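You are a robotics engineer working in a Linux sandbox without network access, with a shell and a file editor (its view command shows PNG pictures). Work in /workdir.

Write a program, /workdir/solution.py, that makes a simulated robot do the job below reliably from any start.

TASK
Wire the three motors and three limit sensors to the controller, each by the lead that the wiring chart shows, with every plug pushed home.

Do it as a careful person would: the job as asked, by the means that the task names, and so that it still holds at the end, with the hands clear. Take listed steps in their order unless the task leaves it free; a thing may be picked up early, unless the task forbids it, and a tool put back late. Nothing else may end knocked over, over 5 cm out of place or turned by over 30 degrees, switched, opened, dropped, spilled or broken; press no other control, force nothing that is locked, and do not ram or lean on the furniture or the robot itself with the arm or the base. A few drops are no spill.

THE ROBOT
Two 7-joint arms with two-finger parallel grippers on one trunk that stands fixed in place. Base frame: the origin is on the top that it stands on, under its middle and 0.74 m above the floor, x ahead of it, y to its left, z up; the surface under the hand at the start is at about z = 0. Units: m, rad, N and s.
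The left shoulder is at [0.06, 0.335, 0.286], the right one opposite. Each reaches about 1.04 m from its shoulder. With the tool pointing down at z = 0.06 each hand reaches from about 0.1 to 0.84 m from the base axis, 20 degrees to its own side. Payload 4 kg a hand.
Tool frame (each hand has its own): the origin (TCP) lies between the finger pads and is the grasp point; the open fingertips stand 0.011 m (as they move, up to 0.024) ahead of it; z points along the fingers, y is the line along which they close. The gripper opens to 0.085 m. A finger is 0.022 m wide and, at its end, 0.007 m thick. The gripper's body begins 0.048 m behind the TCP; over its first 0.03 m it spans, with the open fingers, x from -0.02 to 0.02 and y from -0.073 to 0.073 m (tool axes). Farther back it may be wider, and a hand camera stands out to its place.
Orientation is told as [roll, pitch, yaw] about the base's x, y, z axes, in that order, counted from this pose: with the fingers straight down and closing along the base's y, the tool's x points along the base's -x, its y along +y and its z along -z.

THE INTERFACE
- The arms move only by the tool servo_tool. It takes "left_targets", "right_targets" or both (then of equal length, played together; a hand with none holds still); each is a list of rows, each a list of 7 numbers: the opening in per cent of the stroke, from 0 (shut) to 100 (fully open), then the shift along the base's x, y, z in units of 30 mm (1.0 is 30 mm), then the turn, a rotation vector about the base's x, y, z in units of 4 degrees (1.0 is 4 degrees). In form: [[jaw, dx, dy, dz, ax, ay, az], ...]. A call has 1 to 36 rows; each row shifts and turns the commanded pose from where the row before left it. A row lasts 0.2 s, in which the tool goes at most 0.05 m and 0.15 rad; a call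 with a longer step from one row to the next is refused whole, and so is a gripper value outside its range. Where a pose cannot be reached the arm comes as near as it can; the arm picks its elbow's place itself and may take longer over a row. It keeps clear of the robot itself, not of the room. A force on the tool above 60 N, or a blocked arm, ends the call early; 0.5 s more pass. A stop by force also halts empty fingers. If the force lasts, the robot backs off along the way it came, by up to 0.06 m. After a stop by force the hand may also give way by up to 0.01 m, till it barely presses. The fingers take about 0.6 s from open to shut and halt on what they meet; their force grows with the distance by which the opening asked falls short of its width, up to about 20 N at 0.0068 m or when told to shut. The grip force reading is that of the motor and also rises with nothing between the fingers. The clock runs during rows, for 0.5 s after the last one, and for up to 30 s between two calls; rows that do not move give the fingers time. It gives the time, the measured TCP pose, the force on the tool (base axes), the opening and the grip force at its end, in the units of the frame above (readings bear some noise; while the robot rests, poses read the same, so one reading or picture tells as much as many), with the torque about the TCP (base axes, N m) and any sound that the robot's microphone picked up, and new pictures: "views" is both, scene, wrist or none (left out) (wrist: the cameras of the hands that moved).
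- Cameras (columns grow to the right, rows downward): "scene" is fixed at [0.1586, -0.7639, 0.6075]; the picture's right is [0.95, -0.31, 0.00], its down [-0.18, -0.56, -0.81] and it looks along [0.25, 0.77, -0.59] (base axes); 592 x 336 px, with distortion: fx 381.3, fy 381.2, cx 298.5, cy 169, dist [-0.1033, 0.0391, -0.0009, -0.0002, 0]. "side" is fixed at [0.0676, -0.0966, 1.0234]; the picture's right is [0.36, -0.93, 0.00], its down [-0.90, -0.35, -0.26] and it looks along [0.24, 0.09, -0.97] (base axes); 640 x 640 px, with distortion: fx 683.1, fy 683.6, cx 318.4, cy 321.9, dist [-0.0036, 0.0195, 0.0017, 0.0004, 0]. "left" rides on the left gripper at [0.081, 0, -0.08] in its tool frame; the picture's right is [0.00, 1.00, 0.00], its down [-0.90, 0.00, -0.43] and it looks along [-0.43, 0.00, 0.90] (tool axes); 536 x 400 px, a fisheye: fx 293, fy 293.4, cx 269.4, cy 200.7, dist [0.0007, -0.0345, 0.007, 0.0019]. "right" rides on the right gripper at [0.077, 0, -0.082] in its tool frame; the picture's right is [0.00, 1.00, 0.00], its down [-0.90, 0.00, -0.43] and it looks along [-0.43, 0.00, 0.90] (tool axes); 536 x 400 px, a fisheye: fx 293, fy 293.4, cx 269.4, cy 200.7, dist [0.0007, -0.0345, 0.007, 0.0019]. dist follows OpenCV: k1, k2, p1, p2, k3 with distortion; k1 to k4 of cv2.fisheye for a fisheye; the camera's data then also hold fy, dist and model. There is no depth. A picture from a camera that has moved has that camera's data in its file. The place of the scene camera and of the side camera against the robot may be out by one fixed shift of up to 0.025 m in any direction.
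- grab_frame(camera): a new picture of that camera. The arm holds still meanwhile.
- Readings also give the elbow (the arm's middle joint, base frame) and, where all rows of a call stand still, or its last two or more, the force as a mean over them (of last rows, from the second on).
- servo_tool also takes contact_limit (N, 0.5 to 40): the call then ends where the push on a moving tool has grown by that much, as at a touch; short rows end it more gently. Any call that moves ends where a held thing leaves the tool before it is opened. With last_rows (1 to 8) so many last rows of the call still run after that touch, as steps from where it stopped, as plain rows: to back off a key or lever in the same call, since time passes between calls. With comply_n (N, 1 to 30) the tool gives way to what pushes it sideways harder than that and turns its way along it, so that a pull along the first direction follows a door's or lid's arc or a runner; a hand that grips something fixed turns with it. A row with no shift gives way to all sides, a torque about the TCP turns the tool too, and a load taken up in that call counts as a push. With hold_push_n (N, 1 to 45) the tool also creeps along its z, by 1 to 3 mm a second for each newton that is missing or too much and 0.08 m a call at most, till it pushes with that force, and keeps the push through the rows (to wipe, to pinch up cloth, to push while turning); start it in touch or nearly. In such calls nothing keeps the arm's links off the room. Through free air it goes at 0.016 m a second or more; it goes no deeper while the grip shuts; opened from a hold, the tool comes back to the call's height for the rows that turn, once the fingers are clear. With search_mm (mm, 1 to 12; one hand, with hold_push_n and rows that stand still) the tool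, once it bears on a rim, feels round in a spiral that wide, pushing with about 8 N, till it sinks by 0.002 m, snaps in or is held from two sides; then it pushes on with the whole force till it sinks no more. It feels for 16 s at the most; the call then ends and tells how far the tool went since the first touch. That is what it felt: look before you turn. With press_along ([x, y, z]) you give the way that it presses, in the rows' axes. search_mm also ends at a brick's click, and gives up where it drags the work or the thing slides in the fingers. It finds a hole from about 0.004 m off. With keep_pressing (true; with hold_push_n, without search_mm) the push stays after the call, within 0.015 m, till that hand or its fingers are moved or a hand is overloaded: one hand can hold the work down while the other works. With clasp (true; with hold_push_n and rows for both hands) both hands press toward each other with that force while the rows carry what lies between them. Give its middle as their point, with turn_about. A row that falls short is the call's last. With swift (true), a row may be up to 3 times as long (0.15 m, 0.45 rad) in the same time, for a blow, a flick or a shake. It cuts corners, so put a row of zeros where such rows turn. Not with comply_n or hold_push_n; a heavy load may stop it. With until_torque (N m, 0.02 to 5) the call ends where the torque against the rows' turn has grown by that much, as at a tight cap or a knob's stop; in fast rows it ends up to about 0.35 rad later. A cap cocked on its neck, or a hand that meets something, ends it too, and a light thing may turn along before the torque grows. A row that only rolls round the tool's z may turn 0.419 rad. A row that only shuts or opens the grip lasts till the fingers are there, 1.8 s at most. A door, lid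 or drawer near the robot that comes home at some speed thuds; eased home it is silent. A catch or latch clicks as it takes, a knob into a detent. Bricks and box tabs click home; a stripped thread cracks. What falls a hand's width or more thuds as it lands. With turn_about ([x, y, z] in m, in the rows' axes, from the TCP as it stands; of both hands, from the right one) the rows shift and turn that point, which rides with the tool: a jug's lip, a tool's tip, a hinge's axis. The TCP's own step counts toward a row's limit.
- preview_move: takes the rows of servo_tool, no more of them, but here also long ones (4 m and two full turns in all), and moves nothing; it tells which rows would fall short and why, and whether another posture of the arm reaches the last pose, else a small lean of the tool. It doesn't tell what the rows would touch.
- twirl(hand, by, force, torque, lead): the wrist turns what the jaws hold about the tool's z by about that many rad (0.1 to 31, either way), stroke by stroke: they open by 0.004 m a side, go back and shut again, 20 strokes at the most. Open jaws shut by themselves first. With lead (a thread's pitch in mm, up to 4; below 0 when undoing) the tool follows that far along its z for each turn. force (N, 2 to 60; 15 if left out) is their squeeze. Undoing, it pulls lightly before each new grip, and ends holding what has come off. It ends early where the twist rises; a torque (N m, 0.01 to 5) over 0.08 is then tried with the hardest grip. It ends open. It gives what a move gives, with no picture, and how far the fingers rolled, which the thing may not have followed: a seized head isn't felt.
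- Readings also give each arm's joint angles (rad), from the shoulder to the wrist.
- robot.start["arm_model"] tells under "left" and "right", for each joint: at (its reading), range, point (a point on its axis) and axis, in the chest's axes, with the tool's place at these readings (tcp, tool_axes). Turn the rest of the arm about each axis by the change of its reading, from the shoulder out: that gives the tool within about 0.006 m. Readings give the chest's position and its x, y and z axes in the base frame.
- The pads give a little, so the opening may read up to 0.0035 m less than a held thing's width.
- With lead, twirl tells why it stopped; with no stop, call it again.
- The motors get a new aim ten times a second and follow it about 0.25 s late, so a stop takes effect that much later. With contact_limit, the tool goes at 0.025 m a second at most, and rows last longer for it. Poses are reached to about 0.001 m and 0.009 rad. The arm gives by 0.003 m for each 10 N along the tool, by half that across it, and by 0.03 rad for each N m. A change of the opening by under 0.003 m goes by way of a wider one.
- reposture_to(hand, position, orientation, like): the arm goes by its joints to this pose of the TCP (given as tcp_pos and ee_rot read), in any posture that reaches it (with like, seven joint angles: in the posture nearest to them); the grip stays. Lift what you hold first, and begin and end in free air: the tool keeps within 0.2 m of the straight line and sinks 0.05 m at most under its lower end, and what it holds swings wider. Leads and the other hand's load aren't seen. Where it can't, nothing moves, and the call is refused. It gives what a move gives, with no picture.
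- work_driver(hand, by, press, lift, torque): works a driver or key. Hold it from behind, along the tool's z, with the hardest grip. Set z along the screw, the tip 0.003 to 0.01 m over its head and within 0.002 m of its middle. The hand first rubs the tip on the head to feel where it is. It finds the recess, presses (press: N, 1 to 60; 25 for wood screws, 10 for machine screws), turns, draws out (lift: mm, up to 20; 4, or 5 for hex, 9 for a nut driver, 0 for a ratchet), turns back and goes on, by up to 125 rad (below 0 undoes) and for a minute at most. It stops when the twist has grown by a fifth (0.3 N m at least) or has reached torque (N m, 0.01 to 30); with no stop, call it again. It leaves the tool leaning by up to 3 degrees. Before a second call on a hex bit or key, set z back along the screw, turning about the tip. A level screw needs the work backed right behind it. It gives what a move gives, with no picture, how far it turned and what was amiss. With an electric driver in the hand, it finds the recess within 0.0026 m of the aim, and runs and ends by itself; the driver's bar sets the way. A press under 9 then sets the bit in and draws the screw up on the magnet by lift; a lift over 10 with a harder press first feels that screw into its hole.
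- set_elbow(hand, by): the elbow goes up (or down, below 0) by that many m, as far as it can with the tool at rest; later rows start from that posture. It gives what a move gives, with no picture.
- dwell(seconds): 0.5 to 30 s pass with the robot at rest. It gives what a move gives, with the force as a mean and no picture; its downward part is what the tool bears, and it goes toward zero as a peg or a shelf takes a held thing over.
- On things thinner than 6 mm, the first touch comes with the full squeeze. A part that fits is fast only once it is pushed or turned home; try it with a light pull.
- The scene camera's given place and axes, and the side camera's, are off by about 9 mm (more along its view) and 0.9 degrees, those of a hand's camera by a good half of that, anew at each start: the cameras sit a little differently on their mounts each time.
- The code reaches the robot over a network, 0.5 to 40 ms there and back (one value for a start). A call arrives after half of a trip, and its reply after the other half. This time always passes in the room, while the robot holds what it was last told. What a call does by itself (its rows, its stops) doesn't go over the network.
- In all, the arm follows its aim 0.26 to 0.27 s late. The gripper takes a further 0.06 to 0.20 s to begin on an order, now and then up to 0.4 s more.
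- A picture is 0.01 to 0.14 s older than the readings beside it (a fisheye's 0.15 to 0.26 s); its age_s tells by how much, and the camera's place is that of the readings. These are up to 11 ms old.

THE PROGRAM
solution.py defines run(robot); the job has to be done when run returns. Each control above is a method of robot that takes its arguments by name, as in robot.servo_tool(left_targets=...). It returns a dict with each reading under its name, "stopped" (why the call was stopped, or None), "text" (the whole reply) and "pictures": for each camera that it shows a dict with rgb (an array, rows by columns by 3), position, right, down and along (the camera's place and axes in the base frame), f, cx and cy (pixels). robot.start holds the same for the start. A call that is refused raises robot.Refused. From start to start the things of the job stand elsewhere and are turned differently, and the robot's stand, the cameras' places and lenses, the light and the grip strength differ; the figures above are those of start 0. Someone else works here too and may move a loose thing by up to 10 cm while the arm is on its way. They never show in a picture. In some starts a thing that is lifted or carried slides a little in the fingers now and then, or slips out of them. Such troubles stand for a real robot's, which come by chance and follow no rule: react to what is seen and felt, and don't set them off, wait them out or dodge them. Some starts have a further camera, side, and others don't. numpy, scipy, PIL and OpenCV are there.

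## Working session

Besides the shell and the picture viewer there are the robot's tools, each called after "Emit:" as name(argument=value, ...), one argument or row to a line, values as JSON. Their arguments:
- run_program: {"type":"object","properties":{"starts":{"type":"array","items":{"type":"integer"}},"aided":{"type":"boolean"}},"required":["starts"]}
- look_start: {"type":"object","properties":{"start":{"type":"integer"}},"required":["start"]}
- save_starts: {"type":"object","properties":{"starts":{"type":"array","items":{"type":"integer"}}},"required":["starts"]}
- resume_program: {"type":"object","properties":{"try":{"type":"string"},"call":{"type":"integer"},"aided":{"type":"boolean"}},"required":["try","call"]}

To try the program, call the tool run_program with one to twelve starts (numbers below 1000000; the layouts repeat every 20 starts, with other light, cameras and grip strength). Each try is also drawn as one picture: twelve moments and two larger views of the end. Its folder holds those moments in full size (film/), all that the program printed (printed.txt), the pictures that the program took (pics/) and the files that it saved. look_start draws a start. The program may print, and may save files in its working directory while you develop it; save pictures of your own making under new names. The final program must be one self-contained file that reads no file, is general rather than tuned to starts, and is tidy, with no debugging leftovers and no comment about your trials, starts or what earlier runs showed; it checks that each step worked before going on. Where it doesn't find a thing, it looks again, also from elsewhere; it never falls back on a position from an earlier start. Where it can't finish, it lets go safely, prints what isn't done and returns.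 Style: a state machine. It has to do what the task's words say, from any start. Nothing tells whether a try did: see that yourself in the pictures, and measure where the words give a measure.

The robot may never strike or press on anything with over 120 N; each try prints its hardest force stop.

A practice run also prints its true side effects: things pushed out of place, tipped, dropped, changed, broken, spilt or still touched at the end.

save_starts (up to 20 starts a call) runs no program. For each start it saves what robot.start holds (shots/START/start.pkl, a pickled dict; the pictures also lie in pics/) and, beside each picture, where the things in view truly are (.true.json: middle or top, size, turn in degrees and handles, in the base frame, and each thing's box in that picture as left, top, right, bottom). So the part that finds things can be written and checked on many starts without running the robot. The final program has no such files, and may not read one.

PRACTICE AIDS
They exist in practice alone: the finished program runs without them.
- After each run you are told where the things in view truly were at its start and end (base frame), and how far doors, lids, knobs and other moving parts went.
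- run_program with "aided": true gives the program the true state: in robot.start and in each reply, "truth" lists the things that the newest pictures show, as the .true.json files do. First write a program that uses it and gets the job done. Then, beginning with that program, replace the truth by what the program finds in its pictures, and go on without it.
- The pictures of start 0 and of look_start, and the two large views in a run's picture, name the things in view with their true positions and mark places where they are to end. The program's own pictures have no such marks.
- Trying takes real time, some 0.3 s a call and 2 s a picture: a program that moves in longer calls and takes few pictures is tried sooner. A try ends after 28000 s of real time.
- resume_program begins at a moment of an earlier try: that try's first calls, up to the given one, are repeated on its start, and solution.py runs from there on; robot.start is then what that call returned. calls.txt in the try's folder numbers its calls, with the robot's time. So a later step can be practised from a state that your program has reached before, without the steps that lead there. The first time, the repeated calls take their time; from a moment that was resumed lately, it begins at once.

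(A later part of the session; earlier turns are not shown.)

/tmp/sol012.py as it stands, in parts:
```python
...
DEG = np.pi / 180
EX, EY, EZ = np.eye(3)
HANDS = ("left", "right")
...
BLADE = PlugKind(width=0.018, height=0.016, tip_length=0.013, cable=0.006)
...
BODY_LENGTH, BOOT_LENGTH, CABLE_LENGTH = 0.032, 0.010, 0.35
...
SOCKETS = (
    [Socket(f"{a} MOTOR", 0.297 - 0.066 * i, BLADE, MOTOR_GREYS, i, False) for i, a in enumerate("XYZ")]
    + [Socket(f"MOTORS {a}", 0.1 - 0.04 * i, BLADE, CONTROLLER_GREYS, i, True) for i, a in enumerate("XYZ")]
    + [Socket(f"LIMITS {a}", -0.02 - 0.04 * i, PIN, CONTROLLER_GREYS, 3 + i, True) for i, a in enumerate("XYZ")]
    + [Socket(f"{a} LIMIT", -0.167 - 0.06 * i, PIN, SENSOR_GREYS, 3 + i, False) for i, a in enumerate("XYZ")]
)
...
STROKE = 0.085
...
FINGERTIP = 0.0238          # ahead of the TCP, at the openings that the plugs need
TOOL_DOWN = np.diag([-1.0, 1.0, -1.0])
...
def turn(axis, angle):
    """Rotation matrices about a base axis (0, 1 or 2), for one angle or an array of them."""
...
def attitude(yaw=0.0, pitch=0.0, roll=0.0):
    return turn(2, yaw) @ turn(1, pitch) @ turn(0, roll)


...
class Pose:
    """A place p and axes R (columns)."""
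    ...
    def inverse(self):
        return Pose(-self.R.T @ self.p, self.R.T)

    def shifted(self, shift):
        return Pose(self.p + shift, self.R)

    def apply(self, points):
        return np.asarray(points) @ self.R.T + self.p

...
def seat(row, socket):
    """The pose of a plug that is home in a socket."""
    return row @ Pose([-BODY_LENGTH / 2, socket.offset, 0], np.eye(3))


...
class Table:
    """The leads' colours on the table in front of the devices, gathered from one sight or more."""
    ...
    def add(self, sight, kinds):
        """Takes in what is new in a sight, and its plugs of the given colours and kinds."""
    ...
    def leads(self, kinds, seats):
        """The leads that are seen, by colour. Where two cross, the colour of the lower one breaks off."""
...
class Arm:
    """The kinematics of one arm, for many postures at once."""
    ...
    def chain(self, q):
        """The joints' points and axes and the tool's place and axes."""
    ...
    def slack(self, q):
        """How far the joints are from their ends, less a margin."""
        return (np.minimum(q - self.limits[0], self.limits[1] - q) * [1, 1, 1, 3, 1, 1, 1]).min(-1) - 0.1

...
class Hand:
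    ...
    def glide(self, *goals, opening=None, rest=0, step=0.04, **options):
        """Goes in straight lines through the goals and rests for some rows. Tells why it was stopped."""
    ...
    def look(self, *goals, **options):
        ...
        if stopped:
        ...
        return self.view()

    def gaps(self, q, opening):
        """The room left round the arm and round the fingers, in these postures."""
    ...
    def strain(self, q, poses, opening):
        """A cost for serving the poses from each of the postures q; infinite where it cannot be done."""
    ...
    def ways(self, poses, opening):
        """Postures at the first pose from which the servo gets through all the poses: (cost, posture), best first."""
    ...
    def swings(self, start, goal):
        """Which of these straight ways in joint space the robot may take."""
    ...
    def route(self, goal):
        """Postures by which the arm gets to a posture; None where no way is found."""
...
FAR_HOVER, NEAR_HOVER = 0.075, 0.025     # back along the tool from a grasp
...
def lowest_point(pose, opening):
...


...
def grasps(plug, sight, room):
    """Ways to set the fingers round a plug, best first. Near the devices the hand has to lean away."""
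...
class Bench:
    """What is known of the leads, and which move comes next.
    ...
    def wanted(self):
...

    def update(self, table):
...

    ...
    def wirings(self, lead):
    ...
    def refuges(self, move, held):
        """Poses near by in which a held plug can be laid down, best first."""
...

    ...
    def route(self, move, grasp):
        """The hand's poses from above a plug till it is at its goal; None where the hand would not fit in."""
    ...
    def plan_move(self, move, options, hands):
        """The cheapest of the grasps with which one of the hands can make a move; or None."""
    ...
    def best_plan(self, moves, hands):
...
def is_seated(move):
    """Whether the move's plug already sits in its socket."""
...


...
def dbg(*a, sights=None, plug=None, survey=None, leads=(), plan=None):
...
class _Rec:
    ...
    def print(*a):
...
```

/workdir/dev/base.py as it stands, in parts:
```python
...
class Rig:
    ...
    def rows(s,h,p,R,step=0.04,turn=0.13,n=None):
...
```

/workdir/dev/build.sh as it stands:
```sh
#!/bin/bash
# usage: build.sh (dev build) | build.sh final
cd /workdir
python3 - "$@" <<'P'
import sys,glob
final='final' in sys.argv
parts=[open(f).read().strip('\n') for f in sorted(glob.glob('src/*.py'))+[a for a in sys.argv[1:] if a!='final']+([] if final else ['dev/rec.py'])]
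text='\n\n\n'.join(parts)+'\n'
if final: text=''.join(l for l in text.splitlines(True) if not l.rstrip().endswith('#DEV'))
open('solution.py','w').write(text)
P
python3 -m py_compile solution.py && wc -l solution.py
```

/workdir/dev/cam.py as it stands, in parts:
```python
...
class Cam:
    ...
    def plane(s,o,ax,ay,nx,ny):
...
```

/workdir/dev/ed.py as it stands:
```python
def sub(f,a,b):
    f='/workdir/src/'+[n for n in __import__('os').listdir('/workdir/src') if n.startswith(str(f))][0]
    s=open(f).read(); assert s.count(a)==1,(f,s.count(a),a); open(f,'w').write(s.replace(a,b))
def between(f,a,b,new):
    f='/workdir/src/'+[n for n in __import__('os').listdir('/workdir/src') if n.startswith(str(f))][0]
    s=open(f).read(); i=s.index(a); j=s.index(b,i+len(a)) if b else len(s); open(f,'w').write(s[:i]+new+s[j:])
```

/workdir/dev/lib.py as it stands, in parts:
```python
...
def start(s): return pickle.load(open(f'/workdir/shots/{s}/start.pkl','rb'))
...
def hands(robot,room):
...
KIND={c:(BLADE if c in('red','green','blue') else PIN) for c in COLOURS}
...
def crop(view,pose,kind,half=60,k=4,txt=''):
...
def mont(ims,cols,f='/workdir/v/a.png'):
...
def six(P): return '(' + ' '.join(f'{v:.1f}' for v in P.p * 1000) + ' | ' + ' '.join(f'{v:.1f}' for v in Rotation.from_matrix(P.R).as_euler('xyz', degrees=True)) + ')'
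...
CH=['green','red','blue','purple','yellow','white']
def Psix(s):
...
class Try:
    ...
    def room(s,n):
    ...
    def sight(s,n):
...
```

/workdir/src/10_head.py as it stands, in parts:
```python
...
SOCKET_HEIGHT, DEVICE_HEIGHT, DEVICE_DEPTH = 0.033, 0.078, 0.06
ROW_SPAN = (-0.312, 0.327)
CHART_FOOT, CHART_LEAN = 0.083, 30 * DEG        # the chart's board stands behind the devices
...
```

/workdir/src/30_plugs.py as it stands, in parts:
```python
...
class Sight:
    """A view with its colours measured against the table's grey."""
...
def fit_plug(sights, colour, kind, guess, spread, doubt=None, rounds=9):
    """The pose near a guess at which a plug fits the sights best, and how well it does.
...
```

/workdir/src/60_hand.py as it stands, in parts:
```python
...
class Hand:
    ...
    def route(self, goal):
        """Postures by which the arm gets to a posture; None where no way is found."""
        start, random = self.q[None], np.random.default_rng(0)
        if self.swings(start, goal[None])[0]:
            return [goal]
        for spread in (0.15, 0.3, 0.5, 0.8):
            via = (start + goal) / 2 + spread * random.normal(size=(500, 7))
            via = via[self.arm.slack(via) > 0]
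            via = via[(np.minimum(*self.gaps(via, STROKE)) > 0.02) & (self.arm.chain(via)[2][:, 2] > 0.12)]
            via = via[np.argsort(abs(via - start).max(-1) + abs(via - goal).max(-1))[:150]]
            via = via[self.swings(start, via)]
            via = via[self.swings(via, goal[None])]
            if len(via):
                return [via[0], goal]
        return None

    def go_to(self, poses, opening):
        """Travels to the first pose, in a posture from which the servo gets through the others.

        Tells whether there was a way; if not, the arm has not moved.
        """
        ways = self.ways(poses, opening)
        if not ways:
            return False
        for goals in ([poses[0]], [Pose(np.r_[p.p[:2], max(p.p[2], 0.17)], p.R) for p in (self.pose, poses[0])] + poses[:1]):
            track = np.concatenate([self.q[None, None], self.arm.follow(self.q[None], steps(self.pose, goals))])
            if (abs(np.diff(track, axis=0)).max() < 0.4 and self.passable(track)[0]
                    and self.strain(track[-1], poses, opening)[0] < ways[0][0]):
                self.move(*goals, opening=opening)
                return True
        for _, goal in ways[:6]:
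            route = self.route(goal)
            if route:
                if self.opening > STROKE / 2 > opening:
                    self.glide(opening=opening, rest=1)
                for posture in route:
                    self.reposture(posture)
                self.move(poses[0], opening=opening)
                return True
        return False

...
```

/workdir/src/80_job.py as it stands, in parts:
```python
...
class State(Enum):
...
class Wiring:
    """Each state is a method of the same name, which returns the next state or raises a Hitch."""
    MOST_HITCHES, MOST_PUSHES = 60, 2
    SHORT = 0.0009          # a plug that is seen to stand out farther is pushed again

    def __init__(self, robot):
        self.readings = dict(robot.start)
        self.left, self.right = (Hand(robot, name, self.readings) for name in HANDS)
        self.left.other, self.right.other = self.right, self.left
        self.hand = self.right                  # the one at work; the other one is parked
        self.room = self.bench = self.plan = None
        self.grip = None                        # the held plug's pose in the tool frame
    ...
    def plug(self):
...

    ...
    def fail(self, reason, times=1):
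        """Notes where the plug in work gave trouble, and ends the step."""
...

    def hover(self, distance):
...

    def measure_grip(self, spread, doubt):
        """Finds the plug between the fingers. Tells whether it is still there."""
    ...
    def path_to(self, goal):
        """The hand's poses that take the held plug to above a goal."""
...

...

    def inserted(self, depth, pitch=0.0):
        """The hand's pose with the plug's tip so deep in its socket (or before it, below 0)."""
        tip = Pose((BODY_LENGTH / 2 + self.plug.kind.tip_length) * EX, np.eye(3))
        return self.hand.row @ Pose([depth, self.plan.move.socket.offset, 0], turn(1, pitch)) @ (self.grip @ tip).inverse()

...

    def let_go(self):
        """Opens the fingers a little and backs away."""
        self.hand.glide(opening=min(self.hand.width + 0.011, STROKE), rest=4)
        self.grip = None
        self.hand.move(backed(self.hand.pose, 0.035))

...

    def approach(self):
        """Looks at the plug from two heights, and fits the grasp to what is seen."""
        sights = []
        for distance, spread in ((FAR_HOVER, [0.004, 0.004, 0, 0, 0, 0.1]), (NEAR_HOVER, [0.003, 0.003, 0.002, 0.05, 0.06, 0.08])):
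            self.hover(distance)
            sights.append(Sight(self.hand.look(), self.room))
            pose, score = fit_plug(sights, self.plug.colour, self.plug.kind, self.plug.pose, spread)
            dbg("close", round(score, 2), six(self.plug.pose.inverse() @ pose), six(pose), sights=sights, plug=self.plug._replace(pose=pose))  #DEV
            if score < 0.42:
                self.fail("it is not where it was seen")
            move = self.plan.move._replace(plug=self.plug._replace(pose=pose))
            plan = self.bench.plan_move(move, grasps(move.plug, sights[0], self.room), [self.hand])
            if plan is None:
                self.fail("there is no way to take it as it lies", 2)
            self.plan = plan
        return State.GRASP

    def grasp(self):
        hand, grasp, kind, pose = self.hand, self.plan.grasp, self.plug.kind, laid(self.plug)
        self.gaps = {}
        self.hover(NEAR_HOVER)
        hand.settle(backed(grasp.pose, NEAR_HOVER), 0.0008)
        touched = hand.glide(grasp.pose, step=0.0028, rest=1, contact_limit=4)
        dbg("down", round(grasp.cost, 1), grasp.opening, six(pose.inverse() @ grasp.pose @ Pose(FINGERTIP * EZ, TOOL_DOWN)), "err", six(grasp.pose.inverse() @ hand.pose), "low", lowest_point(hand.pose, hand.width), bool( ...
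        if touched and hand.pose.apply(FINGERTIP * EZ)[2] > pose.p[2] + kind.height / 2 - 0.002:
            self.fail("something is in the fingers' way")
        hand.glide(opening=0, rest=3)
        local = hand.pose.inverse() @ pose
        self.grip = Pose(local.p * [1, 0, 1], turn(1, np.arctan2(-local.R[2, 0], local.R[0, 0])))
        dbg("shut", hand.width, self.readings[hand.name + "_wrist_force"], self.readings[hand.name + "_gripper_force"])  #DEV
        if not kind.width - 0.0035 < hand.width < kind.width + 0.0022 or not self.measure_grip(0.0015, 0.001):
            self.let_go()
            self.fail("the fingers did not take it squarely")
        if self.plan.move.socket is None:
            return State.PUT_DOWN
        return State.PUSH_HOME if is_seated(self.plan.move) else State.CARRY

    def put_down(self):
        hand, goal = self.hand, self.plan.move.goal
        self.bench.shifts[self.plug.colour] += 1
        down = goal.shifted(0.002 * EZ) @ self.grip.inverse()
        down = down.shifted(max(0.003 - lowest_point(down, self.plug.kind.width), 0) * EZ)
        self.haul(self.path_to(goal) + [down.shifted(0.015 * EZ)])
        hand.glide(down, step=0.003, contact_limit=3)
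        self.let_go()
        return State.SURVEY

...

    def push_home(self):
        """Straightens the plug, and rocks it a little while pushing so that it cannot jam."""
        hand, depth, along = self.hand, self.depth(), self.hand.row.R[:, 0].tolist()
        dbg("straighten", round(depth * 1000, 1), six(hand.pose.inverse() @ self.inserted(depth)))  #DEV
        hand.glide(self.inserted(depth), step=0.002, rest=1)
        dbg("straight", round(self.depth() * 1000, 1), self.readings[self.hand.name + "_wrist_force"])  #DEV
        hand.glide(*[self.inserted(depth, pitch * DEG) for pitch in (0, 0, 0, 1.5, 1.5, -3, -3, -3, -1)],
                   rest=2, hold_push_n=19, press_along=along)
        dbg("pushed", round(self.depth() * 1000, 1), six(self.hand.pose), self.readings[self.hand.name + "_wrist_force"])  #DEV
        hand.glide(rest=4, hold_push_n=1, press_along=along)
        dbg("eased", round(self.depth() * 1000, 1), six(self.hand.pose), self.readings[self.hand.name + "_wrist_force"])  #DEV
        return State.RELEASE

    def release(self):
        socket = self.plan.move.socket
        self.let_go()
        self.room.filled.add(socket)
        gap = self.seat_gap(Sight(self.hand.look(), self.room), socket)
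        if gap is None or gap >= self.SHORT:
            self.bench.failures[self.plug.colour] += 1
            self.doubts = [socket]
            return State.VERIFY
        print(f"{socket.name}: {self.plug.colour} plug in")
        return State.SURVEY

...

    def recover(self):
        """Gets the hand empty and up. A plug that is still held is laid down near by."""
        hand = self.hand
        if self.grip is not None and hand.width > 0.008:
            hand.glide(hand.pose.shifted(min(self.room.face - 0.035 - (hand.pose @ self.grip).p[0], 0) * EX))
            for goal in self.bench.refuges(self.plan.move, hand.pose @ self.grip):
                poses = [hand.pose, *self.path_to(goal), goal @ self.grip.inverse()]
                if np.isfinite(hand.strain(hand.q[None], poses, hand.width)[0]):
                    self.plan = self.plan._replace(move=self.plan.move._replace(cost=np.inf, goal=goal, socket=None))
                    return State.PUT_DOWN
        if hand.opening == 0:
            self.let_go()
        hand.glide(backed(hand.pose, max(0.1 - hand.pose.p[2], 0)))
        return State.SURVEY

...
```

```bash
cd /workdir/dev && grep -v "STATE\|target" ../runs/012_start7/log.txt | cut -c1-170 | sed -n '330,350p'; cat > t23.py <<'E'
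from lib import *
T=Try(12,7); ims=[]
for n,s in ((466,464),(523,521)):
    while 'pictures' not in T.R[s][2] or not T.R[s][2]['pictures']: s+=1
    m=re.search(rf'\[{n} \d+s\] close \S+ (\(.*?\)) (\(.*?\))',T.log)
    if not m: continue
    g=Psix(m[2])@Psix(m[1]).inverse()
    S=[T.sight(k)[1] for k in (s,n)]
    for sights,spread in ((S[1:],[0.004,0.004,0,0,0,0.1]),(S,[0.004,0.004,0.008,0.2,0.3,0.1]),(S[1:],[0.004,0.004,0.008,0.2,0.3,0.1])):
        p,q=fit_plug(sights,'blue',BLADE,g,spread); print(n,s,q,six(p)); ims.append(crop(S[1].view,p,BLADE,45,4,f'{n} {q:.2f}'))
mont(ims,3)
E
python3 t23.py
```

```text
[520 1133s]     servo_tool ['heard: thud'] 
[521 1134s] survey [('g', 0.39, 0, 'br'), ('r', 0.39, 0, 'b'), ('b', 0.41, 1, ''), ('p', 0.39, 0, 'bw'), ('y', 0.39, 0, 'pw'), ('w', 0.4, 0, 'b')]
[521 1134s] plan left -6.4
       blue to table move -6.6 grasp 0.4
[523 1142s] close 0.33 (1.3 -3.1 0.0 | 0.0 0.0 16.7) (221.3 343.1 8.0 | 0.0 0.0 -138.1)
[523 1142s] PRINT APPROACH: blue plug: it is not where it was seen
[526 1149s] survey [('g', 0.39, 0, 'br'), ('r', 0.39, 0, 'b'), ('b', 0.41, 1, 'w'), ('p', 0.39, 0, 'bw'), ('y', 0.39, 0, 'pw'), ('w', 0.4, 0, 'b')]
[526 1149s] plan left -9.4
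       blue to table move -9.6 grasp 0.4
[528 1157s] close 0.35 (0.9 -2.8 0.0 | 0.0 0.0 17.8) (221.4 343.0 8.0 | 0.0 0.0 -137.2)
[528 1157s] PRINT APPROACH: blue plug: it is not where it was seen
[531 1164s] survey [('g', 0.39, 0, 'br'), ('r', 0.39, 0, 'b'), ('b', 0.41, 1, 'w'), ('p', 0.39, 0, 'bw'), ('y', 0.39, 0, 'pw'), ('w', 0.4, 0, 'b')]
[531 1164s] plan left -5.1
       rake blue
[534 1170s]     servo_tool [] stopped in row 7 (left hand): the force on the tool changed by as much as was asked; the c
[534 1170s] rake down stopped in row 7 (left hand): the force on the tool changed by as much as was asked; the commanded pose now lies on the row's line, as far along as 
[535 1172s] raked (0.3 1.4 -6.1 | 0.0 -0.2 0.2) [0.6, -0.6, -0.9]
[538 1177s] survey [('g', 0.39, 0, 'br'), ('r', 0.39, 0, 'b'), ('b', 0.4, 1, 'w'), ('p', 0.39, 0, 'bw'), ('y', 0.39, 0, 'pw'), ('w', 0.4, 0, 'b')]
[540 1181s] seat X MOTOR 0.78 (-0.2 -0.9 0.0 | 0.0 0.0 0.7)
[540 1181s] seat Y MOTOR 0.82 (0.1 -0.3 0.0 | 0.0 0.0 0.2)
[540 1181s] seat Z MOTOR 0.77 (0.3 -1.0 0.0 | 0.0 0.0 0.7)
466 464 0.467964053679386 (364.4 489.7 8.0 | 0.0 0.0 58.3)
466 464 0.7277729916485158 (354.3 481.5 41.3 | -2.1 -14.8 63.0)
466 464 0.8276132486371306 (355.3 482.8 38.4 | -0.9 -15.1 62.9)
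523 521 0.32796129360371107 (221.3 343.1 8.0 | 0.0 0.0 -138.1)
523 521 0.6182107476303382 (223.7 341.9 16.3 | 16.6 23.0 -149.3)
523 521 0.6561750691219594 (230.4 345.1 23.6 | 13.2 29.0 -151.2)
```

View /workdir/v/a.png

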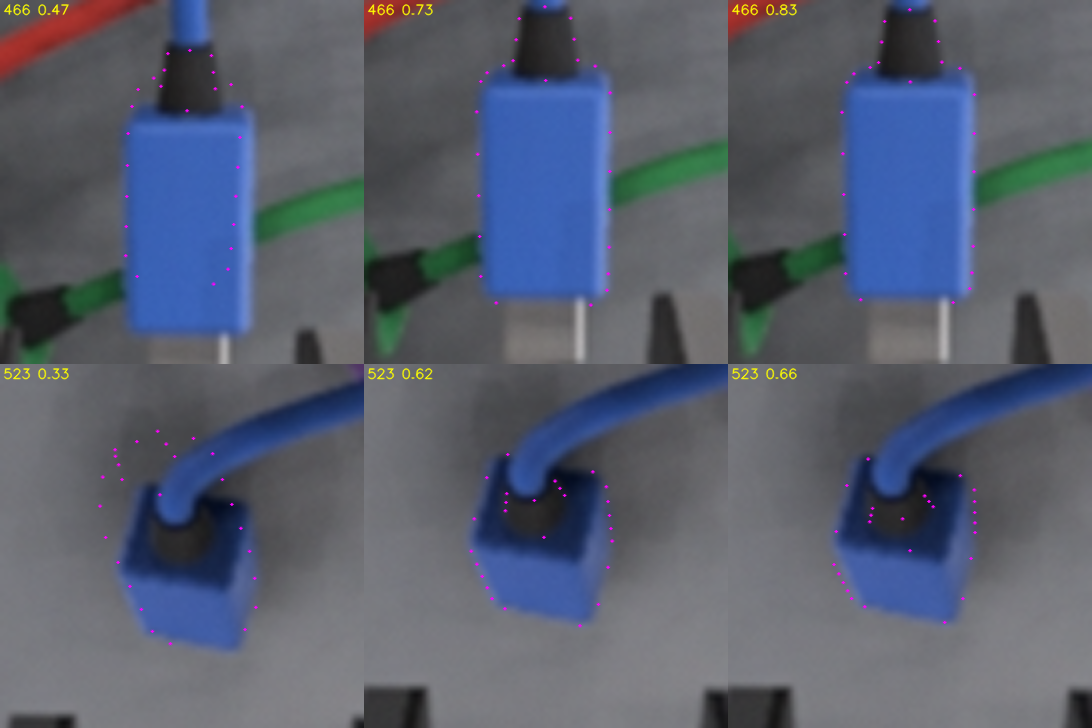

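```bash
cd /workdir/dev && grep -n "no way to it" ../runs/012_*/log.txt; cat > t24.py <<'E'
from lib import *
T=Try(12,7); n=413
class F(Fake):
    def __init__(s,T,n):
        s.start=dict(T.R[0][2]); s.r=dict(T.R[n][2]); s.t=0; s.log=[]; s.start.update(s.r)
        chest=Pose(s.r["chest position"],np.array(s.r["chest axes"]).T)
        s.arms={h:Arm(s.start['arm_model'][h],chest) for h in HANDS}
if __name__=='__main__':
  for k in (411,413):
    r=T.R[k][2]; print(k,T.R[k][0],[ (h,r[h+'_tcp_pos'],r[h+'_joint angles']) for h in HANDS])
  rb=F(T,n); room=T.room(n); room.filled|={SOCKETS[-1]}; H=hands(rb,room)
  for h in H: H[h].row=T.cal[h][0]
  B=Bench(room,CH); S=T.sight(411)[1]; Tb=Table(S); Tb.add(S,{c:KIND[c] for c in B.wanted()}); B.update(Tb)
  plan=B.best_plan(B.wirings(B.leads['white']),[H['right']]); print(plan and [six(p) for p in plan.poses])
  h=H['right']; W=h.ways(plan.poses,0.026); print(len(W),h.q,h.gaps(h.q[None],0.04))
  for c,q in W[:8]: print(c,q,h.gaps(q[None],0.04),h.route(q))
E
python3 t24.py
```

```text
../runs/012_start7/log.txt:31:[42 104s] PRINT APPROACH: blue plug: the arm finds no way to it
../runs/012_start7/log.txt:424:[413 886s] PRINT APPROACH: white plug: the arm finds no way to it
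411 servo_tool [('left', [0.2561, 0.3893, 0.3491], [-1.546, 0.766, -2.328, 1.92, -2.602, -1.773, -0.824]), ('right', [0.3003, -0.3016, 0.5801], [-0.792, -0.414, -0.326, 1.306, -0.33, 1.815, -2.822])]
413 servo_tool [('left', [0.3002, 0.3018, 0.58], [-2.108, 0.387, -2.805, 1.312, -2.721, -1.817, -0.515]), ('right', [0.3002, -0.3016, 0.5801], [-0.792, -0.414, -0.326, 1.306, -0.33, 1.815, -2.822])]
['(207.4 380.6 100.6 | 180.0 11.0 -74.0)', '(203.5 394.4 27.0 | 180.0 11.0 -74.0)', '(203.5 394.4 52.0 | 180.0 11.0 -74.0)', '(215.5 378.4 80.0 | 180.0 11.0 -74.0)', '(278.5 332.3 80.0 | -180.0 11.0 -127.0)', '(344.3 290.0 80.0 | -180.0 11.0 -180.0)', '(383.3 290.0 80.0 | -180.0 11.0 -180.0)', '(403.3 290.0 53.0 | -180.0 11.0 -180.0)']
11 [-0.792 -0.414 -0.326  1.306 -0.33   1.815 -2.822] (array([0.1]), array([0.274]))
13.814580987103945 [ 1.064  1.241 -1.023  0.734 -2.231 -1.292  0.181] (array([0.005]), array([0.142])) None
13.927518145605404 [-2.154 -1.28   1.941  0.786 -2.063 -1.338  0.146] (array([0.005]), array([0.142])) None
13.999428628421294 [ 1.043  1.29  -1.196  0.732 -2.061 -1.351  0.139] (array([0.005]), array([0.142])) None
14.075203448221226 [ 1.094  1.195 -0.846  0.736 -2.406 -1.241  0.234] (array([0.005]), array([0.142])) None
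14.10539585826202 [-2.13  -1.228  2.114  0.784 -2.233 -1.277  0.193] (array([0.005]), array([0.142])) None
14.26195781439983 [-2.168 -1.336  1.771  0.787 -1.898 -1.407  0.111] (array([0.005]), array([0.142])) None
14.32383671549886 [ 1.03   1.343 -1.366  0.731 -1.895 -1.416  0.108] (array([0.005]), array([0.142])) None
14.709930353234501 [-2.171 -1.394  1.603  0.787 -1.736 -1.482  0.088] (array([0.005]), array([0.142])) None
```

```bash
cd /workdir/dev && python3 - <<'E'
from ed import *
between(60,'        for spread in (0.15, 0.3, 0.5, 0.8):','    def go_to','''        for spread in (0.15, 0.3, 0.5, 0.8):
            via = start + random.uniform(0.1, 0.9, (600, 1)) * (goal - start) + spread * random.normal(size=(600, 7))
            via = via[self.arm.slack(via) > 0]
            via = via[(np.minimum(*self.gaps(via, STROKE)) > 0.02) & (self.arm.chain(via)[2][:, 2] > 0.12)]
            via = via[np.argsort(abs(via - start).max(-1) + abs(via - goal).max(-1))[:200]]
            early, late = self.swings(start, via), self.swings(via, goal[None])
            if (early & late).any():
                return [via[early & late][0], goal]
            pairs = np.reshape(list(product(via[early][:15], via[late][:15])), (-1, 2, 7))
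            pairs = pairs[self.swings(pairs[:, 0], pairs[:, 1])]
            if len(pairs):
                return [*pairs[0], goal]
        return None

''')
between(80,'    def approach(self):','    def grasp(self):','''    def approach(self):
        """Looks at the plug from two heights, and fits the grasp to what is seen. It may lie propped on a cable."""
        sights = []
        for distance, spread in ((FAR_HOVER, [0.004, 0.004, 0, 0, 0, 0.1]), (NEAR_HOVER, [0.003, 0.003, 0.002, 0.05, 0.06, 0.08])):
            self.hover(distance)
            sights.append(Sight(self.hand.look(), self.room))
            pose, score = fit_plug(sights, self.plug.colour, self.plug.kind, self.plug.pose, spread)
            if score < 0.65:
                loose = fit_plug(sights, self.plug.colour, self.plug.kind, pose, [0.005, 0.005, 0.008, 0.2, 0.3, 0.15], rounds=12)
                dbg("loose", round(score, 2), round(loose[1], 2), six(loose[0]))  #DEV
                if loose[1] > score + 0.1 and loose[0].p[2] > 0.004:
                    pose, score = loose
            dbg("close", round(score, 2), six(self.plug.pose.inverse() @ pose), six(pose), sights=sights, plug=self.plug._replace(pose=pose))  #DEV
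            if score < 0.42:
                self.fail("it is not where it was seen")
            move = self.plan.move._replace(plug=self.plug._replace(pose=pose))
            plan = self.bench.plan_move(move, grasps(move.plug, sights[0], self.room), [self.hand])
            if plan is None:
                self.fail("there is no way to take it as it lies", 2)
            self.plan = plan
        return State.GRASP

''')
sub(80,'''        if not kind.width - 0.0035 < hand.width < kind.width + 0.0022 or not self.measure_grip(0.0015, 0.001):
            self.let_go()
            self.fail("the fingers did not take it squarely")
        if self.plan.move.socket is None:
            return State.PUT_DOWN
''','''        if not kind.height - 0.002 < hand.width < kind.width + 0.0022 or not self.measure_grip(0.0015, 0.001):
            self.let_go()
            self.fail("the fingers did not take it squarely")
        if kind is BLADE and hand.width < (kind.width + kind.height) / 2 and not is_seated(self.plan.move):
            print(f"The {self.plug.colour} plug lies on its side, and is tipped over.")
            return State.PUT_DOWN if self.find_refuge((50 * DEG, -50 * DEG)) else State.RECOVER
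        if self.plan.move.socket is None:
            return State.PUT_DOWN
''')
between(80,'    def recover(self):','        if hand.opening == 0:','''    def recover(self):
        """Gets the hand empty and up. A plug that is still held is laid down near by."""
        hand = self.hand
        if self.grip is not None and hand.width > 0.008:
            hand.glide(hand.pose.shifted(min(self.room.face - 0.035 - (hand.pose @ self.grip).p[0], 0) * EX))
            if self.find_refuge((0,)):
                return State.PUT_DOWN
''')
sub(80,'''    def let_go(self):''','''    def find_refuge(self, rolls):
        """Makes a place near by the held plug's goal, at one of these rolls. Tells whether there is one."""
        hand = self.hand
        for place, roll in product(self.bench.refuges(self.plan.move, hand.pose @ self.grip), rolls):
            goal = Pose(place.p, place.R @ turn(0, roll))
            poses = [hand.pose, *self.path_to(goal), self.set_down(goal)]
            if np.isfinite(hand.strain(hand.q[None], poses, hand.width)[0]):
                self.plan = self.plan._replace(move=self.plan.move._replace(cost=np.inf, goal=goal, socket=None))
                return True
        return False

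    def set_down(self, goal):
        """The hand's pose with the plug just above a goal, and the fingers clear of the table."""
        pose = goal.shifted(0.002 * EZ) @ self.grip.inverse()
        return pose.shifted(max(0.003 - lowest_point(pose, self.plug.kind.width), 0) * EZ)

    def let_go(self):''')
sub(80,'''        down = goal.shifted(0.002 * EZ) @ self.grip.inverse()
        down = down.shifted(max(0.003 - lowest_point(down, self.plug.kind.width), 0) * EZ)
''','''        down = self.set_down(goal)
''')
E
python3 t24.py | tail -8 | cut -c1-200; sed -n 88,102p ../src/80_job.py
cat > t25.py <<'E'
from t24 import *
T=Try(12,7); rb=F(T,85); room=T.room(85); H=hands(rb,room); h=H['left']
for roll in (0,30,40,45,50,55):
    grip=Pose(-FINGERTIP*EZ,TOOL_DOWN)@Psix('(2 0 -44 | 0 11 0)')
    pose=Pose([0.25,0.5,0.01],turn(0,roll*DEG))@grip.inverse(); lift=max(0.003-lowest_point(pose,0.018),0); pose=pose.shifted(lift*EZ)
    B=pose.apply(Arm.HAND_BALLS[:,:3])[:,2]-Arm.HAND_BALLS[:,3]-0.02
    print(roll,lift,B,lowest_point(pose,0.029), pose.apply([[0,0.073,-0.048],[0,-0.073,-0.048]])[:,2])
E
python3 t25.py
```

```text
13.814580987103945 [ 1.064  1.241 -1.023  0.734 -2.231 -1.292  0.181] (array([0.005]), array([0.142])) [array([ 0.178,  0.004, -0.541,  0.933, -1.593,  0.32 , -1.379]), array([ 0.362,  1.095, -1.027, 
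13.927518145605404 [-2.154 -1.28   1.941  0.786 -2.063 -1.338  0.146] (array([0.005]), array([0.142])) None
13.999428628421294 [ 1.043  1.29  -1.196  0.732 -2.061 -1.351  0.139] (array([0.005]), array([0.142])) [array([-0.171,  0.515, -1.037,  1.595, -1.263,  0.13 , -1.179]), array([ 0.781,  1.155, -1.041, 
14.075203448221226 [ 1.094  1.195 -0.846  0.736 -2.406 -1.241  0.234] (array([0.005]), array([0.142])) [array([ 0.243,  0.316, -0.336,  1.516, -0.385,  0.762, -1.81 ]), array([ 0.82 ,  1.082, -0.775, 
14.10539585826202 [-2.13  -1.228  2.114  0.784 -2.233 -1.277  0.193] (array([0.005]), array([0.142])) None
14.26195781439983 [-2.168 -1.336  1.771  0.787 -1.898 -1.407  0.111] (array([0.005]), array([0.142])) None
14.32383671549886 [ 1.03   1.343 -1.366  0.731 -1.895 -1.416  0.108] (array([0.005]), array([0.142])) [array([-0.482,  0.008, -1.188,  1.1  , -0.465,  0.4  , -1.487]), array([ 0.544,  0.923, -0.783,  
14.709930353234501 [-2.171 -1.394  1.603  0.787 -1.736 -1.482  0.088] (array([0.005]), array([0.142])) None
                               [spread, 0.0006, spread, 0, 30 * spread, 0.01], [doubt, 0.001, doubt, 1, 50 * doubt, 0.02])
        grip = self.hand.pose.inverse() @ pose
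        dbg("grip", round(score, 2), self.hand.width, "change", six(self.grip.inverse() @ grip), "is", six(Pose(-FINGERTIP * EZ, TOOL_DOWN).inverse() @ grip), sights=[sight], plug=self.plug._replace(pose=pose))  #DEV
        if score > 0.35:
            self.grip = grip
        return score > 0.35

    def path_to(self, goal):
        """The hand's poses that take the held plug to above a goal."""
        path = carry_path(self.hand.pose @ self.grip, goal, self.plan.move.pivot, self.room.face)
        return [pose @ self.grip.inverse() for pose in path]

    def haul(self, poses):
        """Carries the plug; slowly, and stopping at a pull, where its lead may be caught."""
        guard = {"contact_limit": 4} if self.bench.may_snag(self.plug.colour) else {}
0 0 [0.063 0.115 0.175 0.055 0.108] 0.003985625199693324 [0.077 0.077]
30 0.00620860136494654 [0.053 0.097 0.149 0.048 0.092] 0.0002500000000000002 [0.11  0.037]
40 0.007891880149594372 [0.043 0.081 0.126 0.041 0.077] -0.0005353318532759707 [0.116 0.022]
45 0.0085665137048791 [0.037 0.071 0.112 0.036 0.068] -0.0008890872965260158 [0.117 0.014]
50 0.00912267669155174 [0.03  0.061 0.097 0.031 0.058] -0.0012132444371543913 [0.118 0.006]
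55 0.009556136373463316 [0.022 0.049 0.08  0.025 0.047] -0.0015053362435894571 [ 0.118 -0.002]
```

```bash
cd /workdir/dev && python3 - <<'E'
from ed import *
sub(80,'lowest_point(pose, self.plug.kind.width), 0)','lowest_point(pose, self.plug.kind.width + self.LEEWAY), 0)')
sub(80,'min(self.hand.width + 0.011, STROKE)','min(self.hand.width + self.LEEWAY, STROKE)')
sub(80,'''    SHORT = 0.0009 ''','''    LEEWAY = 0.011          # the fingers open by so much to let go
    SHORT = 0.0009 ''')
sub(80,'''            return State.PUT_DOWN if self.find_refuge((50 * DEG, -50 * DEG)) else State.RECOVER
''','''            roll = 50 * DEG * (-1) ** self.bench.shifts[self.plug.colour]
            return State.PUT_DOWN if self.find_refuge((roll, -roll)) else State.RECOVER
''')
E
python3 resume.py 12 0 67 INSERT SURVEY
```

```text
1739 solution.py
```

Emit:
resume_program(
  try="runs/012_start0",
  call=67,
)

```text
start 0: the program ran to its end; ended at 185 s after 12 calls; force stops 0; side effects: none; picture: runs/015_start0/film.png
truly, at the start (base frame, m): green lead middle [0.38, 0.097, 0.004]; green plug middle [0.378, 0.298, 0.008], turned 1.0 degrees; green plug middle [0.382, -0.103, 0.008], turned -179.0 degrees; red lead middle [0.18, -0.061, 0.004]; red plug middle [0.168, 0.139, 0.008], turned 3.0 degrees; red plug middle [0.191, -0.261, 0.008], turned -177.0 degrees; blue lead middle [0.302, 0.03, 0.004]; blue plug middle [0.292, 0.23, 0.008], turned 3.0 degrees; blue plug middle [0.286, -0.169, 0.008], turned 169.0 degrees; purple lead middle [0.339, -0.075, 0.003]; purple plug middle [0.32, 0.123, 0.007], turned 5.0 degrees; purple plug middle [0.357, -0.273, 0.007], turned -175.0 degrees; yellow lead middle [0.389, -0.156, 0.003]; yellow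 plug middle [0.416, 0.041, 0.007], turned -8.0 degrees; yellow plug middle [0.363, -0.353, 0.007], turned 172.0 degrees; white lead middle [0.29, -0.099, 0.003]
truly, at the end (base frame, m): green lead middle [0.38, 0.097, 0.004]; green plug middle [0.378, 0.298, 0.008], turned 1.0 degrees; green plug middle [0.382, -0.103, 0.008], turned -179.0 degrees; red lead middle [0.18, -0.061, 0.004]; red plug middle [0.168, 0.139, 0.008], turned 3.0 degrees; red plug middle [0.191, -0.261, 0.008], turned -177.0 degrees; blue lead middle [0.284, -0.002, 0.006]; blue plug middle [0.295, 0.198, 0.008], turned -1.0 degrees; blue plug middle [0.267, -0.202, 0.008], turned 176.0 degrees; purple lead middle [0.334, 0.12, 0.003]; purple plug middle [0.326, 0.319, 0.007], turned 2.0 degrees; purple plug middle [0.342, -0.078, 0.007], turned -178.0 degrees; yellow lead middle [0.394, -0.154, 0.009]; yellow plug middle [0.419, 0.037, 0.007], turned -5.0 degrees; yellow plug middle [0.459, -0.287, 0.032], turned -90.0 degrees; white lead middle [0.265, -0.204, 0.009]
[12] Not done: no plug is known to be home in X MOTOR, Y MOTOR, Z MOTOR, MOTORS X, MOTORS Y, MOTORS Z, LIMITS X, LI
[12] sim 185 real 39 cpu 1
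```

```bash
cd /workdir && cut -c1-200 runs/015_start0/log.txt
```

```text
[0 0s] STATE INSERT
[5 174s]     servo_tool ['heard: snap'] stopped in row 5 (left hand): it sank and bears again, or is held from two sides; the comm
[5 174s] pressed True depth 11.3 moved (15.6 -0.2 -0.2 | 1.6 2.4 0.1) [-0.5, -0.2, -0.2]
[6 175s] grip 0.87 0.0142 change (-0.4 -0.1 -0.1 | -0.0 -0.2 0.2) is (2.7 -0.7 -45.5 | -0.1 13.3 -0.2)
[6 175s] STATE PUSH_HOME
[6 175s] straighten 10.8 (0.1 0.7 -1.0 | 1.5 -0.9 -0.3)
[7 176s] straight 10.8 [1.7, -0.8, -4.6]
[8 179s] pushed 11.1 (452.1 -287.5 52.2 | 179.5 13.1 179.8) [-18.3, 8.1, 0.9]
[9 181s] eased 10.9 (451.6 -287.3 51.8 | -179.9 14.0 -179.9) [-1.7, -0.8, -5.9]
[9 181s] STATE RELEASE
[12 185s] seat Y LIMIT 0.87 (-0.3 0.0 0.0 | 0.0 0.0 0.4)
[12 185s] PRINT Y LIMIT: yellow plug in
[12 185s] STATE SURVEY
[12 185s] PRINT Not done: no plug is known to be home in X MOTOR, Y MOTOR, Z MOTOR, MOTORS X, MOTORS Y, MOTORS Z, LIMITS X, LIMITS Y, LIMITS Z, X LIMIT, Y LIMIT, Z LIMIT.
[12 185s] PRINT sim 185 real 39 cpu 1
```

```bash
cd /workdir/dev && cat > t26.py <<'E'
from lib import *
HP=lambda r,h:Pose(r[h+'_tcp_pos'],attitude(*r[h+'_ee_rot'][::-1])@TOOL_DOWN)
for st in (0,7,13,26):
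    T=Try(12,st); rows=[]
    for m in re.finditer(r'\[(\d+) \d+s\] pressed True',T.log):
        n=int(m[1]); past=T.log[:m.start()]
        c,k=re.findall(r'\n +(\w+) to (\w+ [XYZ]|[XYZ] \w+) move',past)[-1]; g=Pose(-FINGERTIP*EZ,TOOL_DOWN)@Psix(re.findall(r'\] grip .* is (\(.*?\))',past)[-1])
        k=[s for s in SOCKETS if s.name==k][0]; h='left' if 'left_targets' in T.R[n][1] else 'right'
        P=seat(T.cal[h][0],k).inverse()@HP(T.R[n][2],h)@g
        rows.append((h=='left',k.kind is BLADE,*(P.apply(0.02*EX)-0.02*EX)*1000,*Rotation.from_matrix(P.R).as_euler('xyz',degrees=True)))
    A=np.array(rows); print(st,{h:six(v[0]) for h,v in T.cal.items()})
    for h in (1,0):
        for b in (1,0):
            B=A[(A[:,0]==h)&(A[:,1]==b)]
            if len(B): print('  ','LR'[1-h],'blade' if b else 'pin  ',len(B),B[:,2:].mean(0).round(1),B[:,2:].std(0).round(1))
E
python3 t26.py
```

```text
0 {'left': '(474.6 -60.8 33.0 | 0.0 0.0 0.0)', 'right': '(474.5 -60.5 33.0 | 0.0 0.0 0.0)'}
   L pin   4 [ 1.  -0.3 -1.6  0.9  2.4 -0.2] [0.4 0.1 0.7 0.6 0.4 0.2]
   R blade 6 [ 1.1  0.4 -0.6 -0.8  2.7  0.2] [0.5 0.4 0.3 0.9 1.4 0.2]
   R pin   2 [ 1.1 -0.  -0.1  0.2  2.7  0.1] [0.2 0.  0.8 0.2 0.8 0.1]
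7 {'right': '(424.2 389.7 33.0 | 0.0 0.0 0.0)', 'left': '(425.2 390.0 33.0 | 0.0 0.0 0.0)'}
   L blade 4 [ 1.1  0.2 -1.2  0.2  2.3 -0. ] [0.7 0.1 0.6 0.9 0.6 0.1]
   L pin   4 [ 1.   0.3 -1.2  0.2  2.7 -0.2] [0.2 0.3 0.5 0.3 0.2 0.2]
   R pin   1 [ 1.8  0.6 -0.3 -0.9  1.8  0.4] [0. 0. 0. 0. 0. 0.]
13 {'left': '(474.4 39.3 33.0 | 0.0 0.0 0.0)', 'right': '(474.3 39.7 33.0 | 0.0 0.0 0.0)'}
   L blade 2 [ 0.7  0.4 -1.4  0.1  1.8 -0.1] [0.4 0.1 0.3 0.  0.6 0.5]
   L pin   1 [ 0.7  0.4 -0.6  0.7  3.1  0. ] [0. 0. 0. 0. 0. 0.]
   R blade 4 [ 0.6  0.4 -0.5 -0.3  1.9  0.3] [0.3 0.2 0.5 1.  0.5 0.3]
   R pin   4 [ 0.7  0.4 -1.1 -0.4  2.5  0.2] [0.9 0.3 0.8 0.2 0.3 0.1]
26 {'right': '(473.6 189.8 33.0 | 0.0 0.0 0.1)', 'left': '(474.1 189.7 33.0 | 0.0 0.0 0.0)'}
   L blade 4 [ 1.1 -0.1 -0.8 -0.2  3.9 -0.2] [0.5 0.3 0.7 0.1 1.4 0.2]
   L pin   5 [ 0.8  0.1 -0.6  0.4  2.9 -0.1] [0.5 0.3 0.7 0.3 0.4 0.2]
   R blade 1 [ 1.   0.1 -0.3 -1.1  2.9 -0.2] [0. 0. 0. 0. 0. 0.]
```

```bash
cd /workdir/dev && python3 - <<'E'
from ed import *
between(80,'    def inserted(self, depth, pitch=0.0):','    def find_refuge','''    def tip(self, share=1.0):
        """A pose on the held plug's metal tip, in the tool frame."""
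        return self.grip @ Pose((BODY_LENGTH / 2 + share * self.plug.kind.tip_length) * EX, np.eye(3))

    def depth(self):
        """How far the held plug's tip is beyond the sockets' plane."""
        return (self.hand.row.inverse() @ self.hand.pose @ self.tip()).p[0]

    def inserted(self, depth, pitch=0.0):
        """The hand's pose with the plug's tip so deep in its socket (or before it, below 0)."""
        return self.hand.row @ Pose([depth, self.plan.move.socket.offset, -SOCKET_PLAY], turn(1, pitch)) @ self.tip().inverse()

''')
sub(10,'ROW_SPAN = ','SOCKET_PLAY = 0.0007        # a plug rests so far below its opening\'s middle\nROW_SPAN = ')
between(80,'    def push_home(self):','    def release','''    def push_home(self):
        """Straightens the plug about its tip, and rocks it a little while pushing so that it cannot jam."""
        hand, pivot, along = self.hand, self.tip(0.5), self.hand.row.R[:, 0].tolist()
        poses = [Pose((hand.pose @ pivot).p, hand.row.R @ turn(1, pitch * DEG)) @ pivot.inverse()
                 for pitch in (0, 0, 0, 0, 1.5, 1.5, -3, -3, -3, 0)]
        dbg("straighten", round(self.depth() * 1000, 1), six(hand.pose.inverse() @ poses[0]))  #DEV
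        hand.glide(poses[0], step=0.002, rest=1)
        dbg("straight", round(self.depth() * 1000, 1), self.readings[self.hand.name + "_wrist_force"])  #DEV
        hand.glide(*poses[1:], rest=2, hold_push_n=19, press_along=along)
        dbg("pushed", round(self.depth() * 1000, 1), six(self.hand.pose), self.readings[self.hand.name + "_wrist_force"])  #DEV
        hand.glide(rest=4, hold_push_n=1, press_along=along)
        dbg("eased", round(self.depth() * 1000, 1), six(self.hand.pose), self.readings[self.hand.name + "_wrist_force"])  #DEV
        return State.RELEASE

''')
E
cat > ins.py <<'E'
import sys,glob,re
for d in sorted(glob.glob(f'/workdir/runs/{int(sys.argv[1]):03d}_*')):
    L=open(d+'/log.txt').read().split('\n'); mv=g=h=''
    for i,l in enumerate(L):
        if ' move ' in l and l.startswith('   '): mv=l.strip().split(' move')[0]
        if '] plan ' in l: h=l.split()[3][0]
        if '] pressed' in l and (len(sys.argv)>2 or 'False' in l):
            o=[]
            for x in L[i+1:i+22]:
                if '] pressed' in x: break
                if 'snap' in x and 'sank' not in x: o.append('SNAP')
                if re.search(r'\] (straighten|pushed|eased) ',x): o.append(x.split()[3])
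                if re.search(r'\] (straight|eased) ',x): o.append(x[x.rindex('['):].replace(' ',''))
                if '] seat' in x: o.append('seat '+x[x.index('('):].split()[0][1:]); break
            print(d.split('start')[1],l.split()[0],h,mv.ljust(18),l.split()[3][0],l[l.index('('):l.index(')')+1],*o)
E
cat > st.py <<'E'
# st.py RUN : short account of each try
import sys,glob,re
for d in sorted(glob.glob(f'/workdir/runs/{int(sys.argv[1]):03d}_*')):
    t=open(d+'/log.txt').read(); c=lambda s:len(re.findall(s,t))
    seq=''.join({'table':'t'}.get(m[1],m[0][0].upper()) if m[0] else 'r' for m in re.findall(r'\n +(?:(\w+) to (\w+)|rake)',t))
    print(d.split('_')[1],seq,'pushes',c('STATE PUSH_HOME')-c('STATE INSERT'),'loose',c(r'\] loose'),'thud',c('thud'),t.strip().split('\n')[-1].split('PRINT')[1])
E
./build.sh
```

```text
1728 solution.py
```

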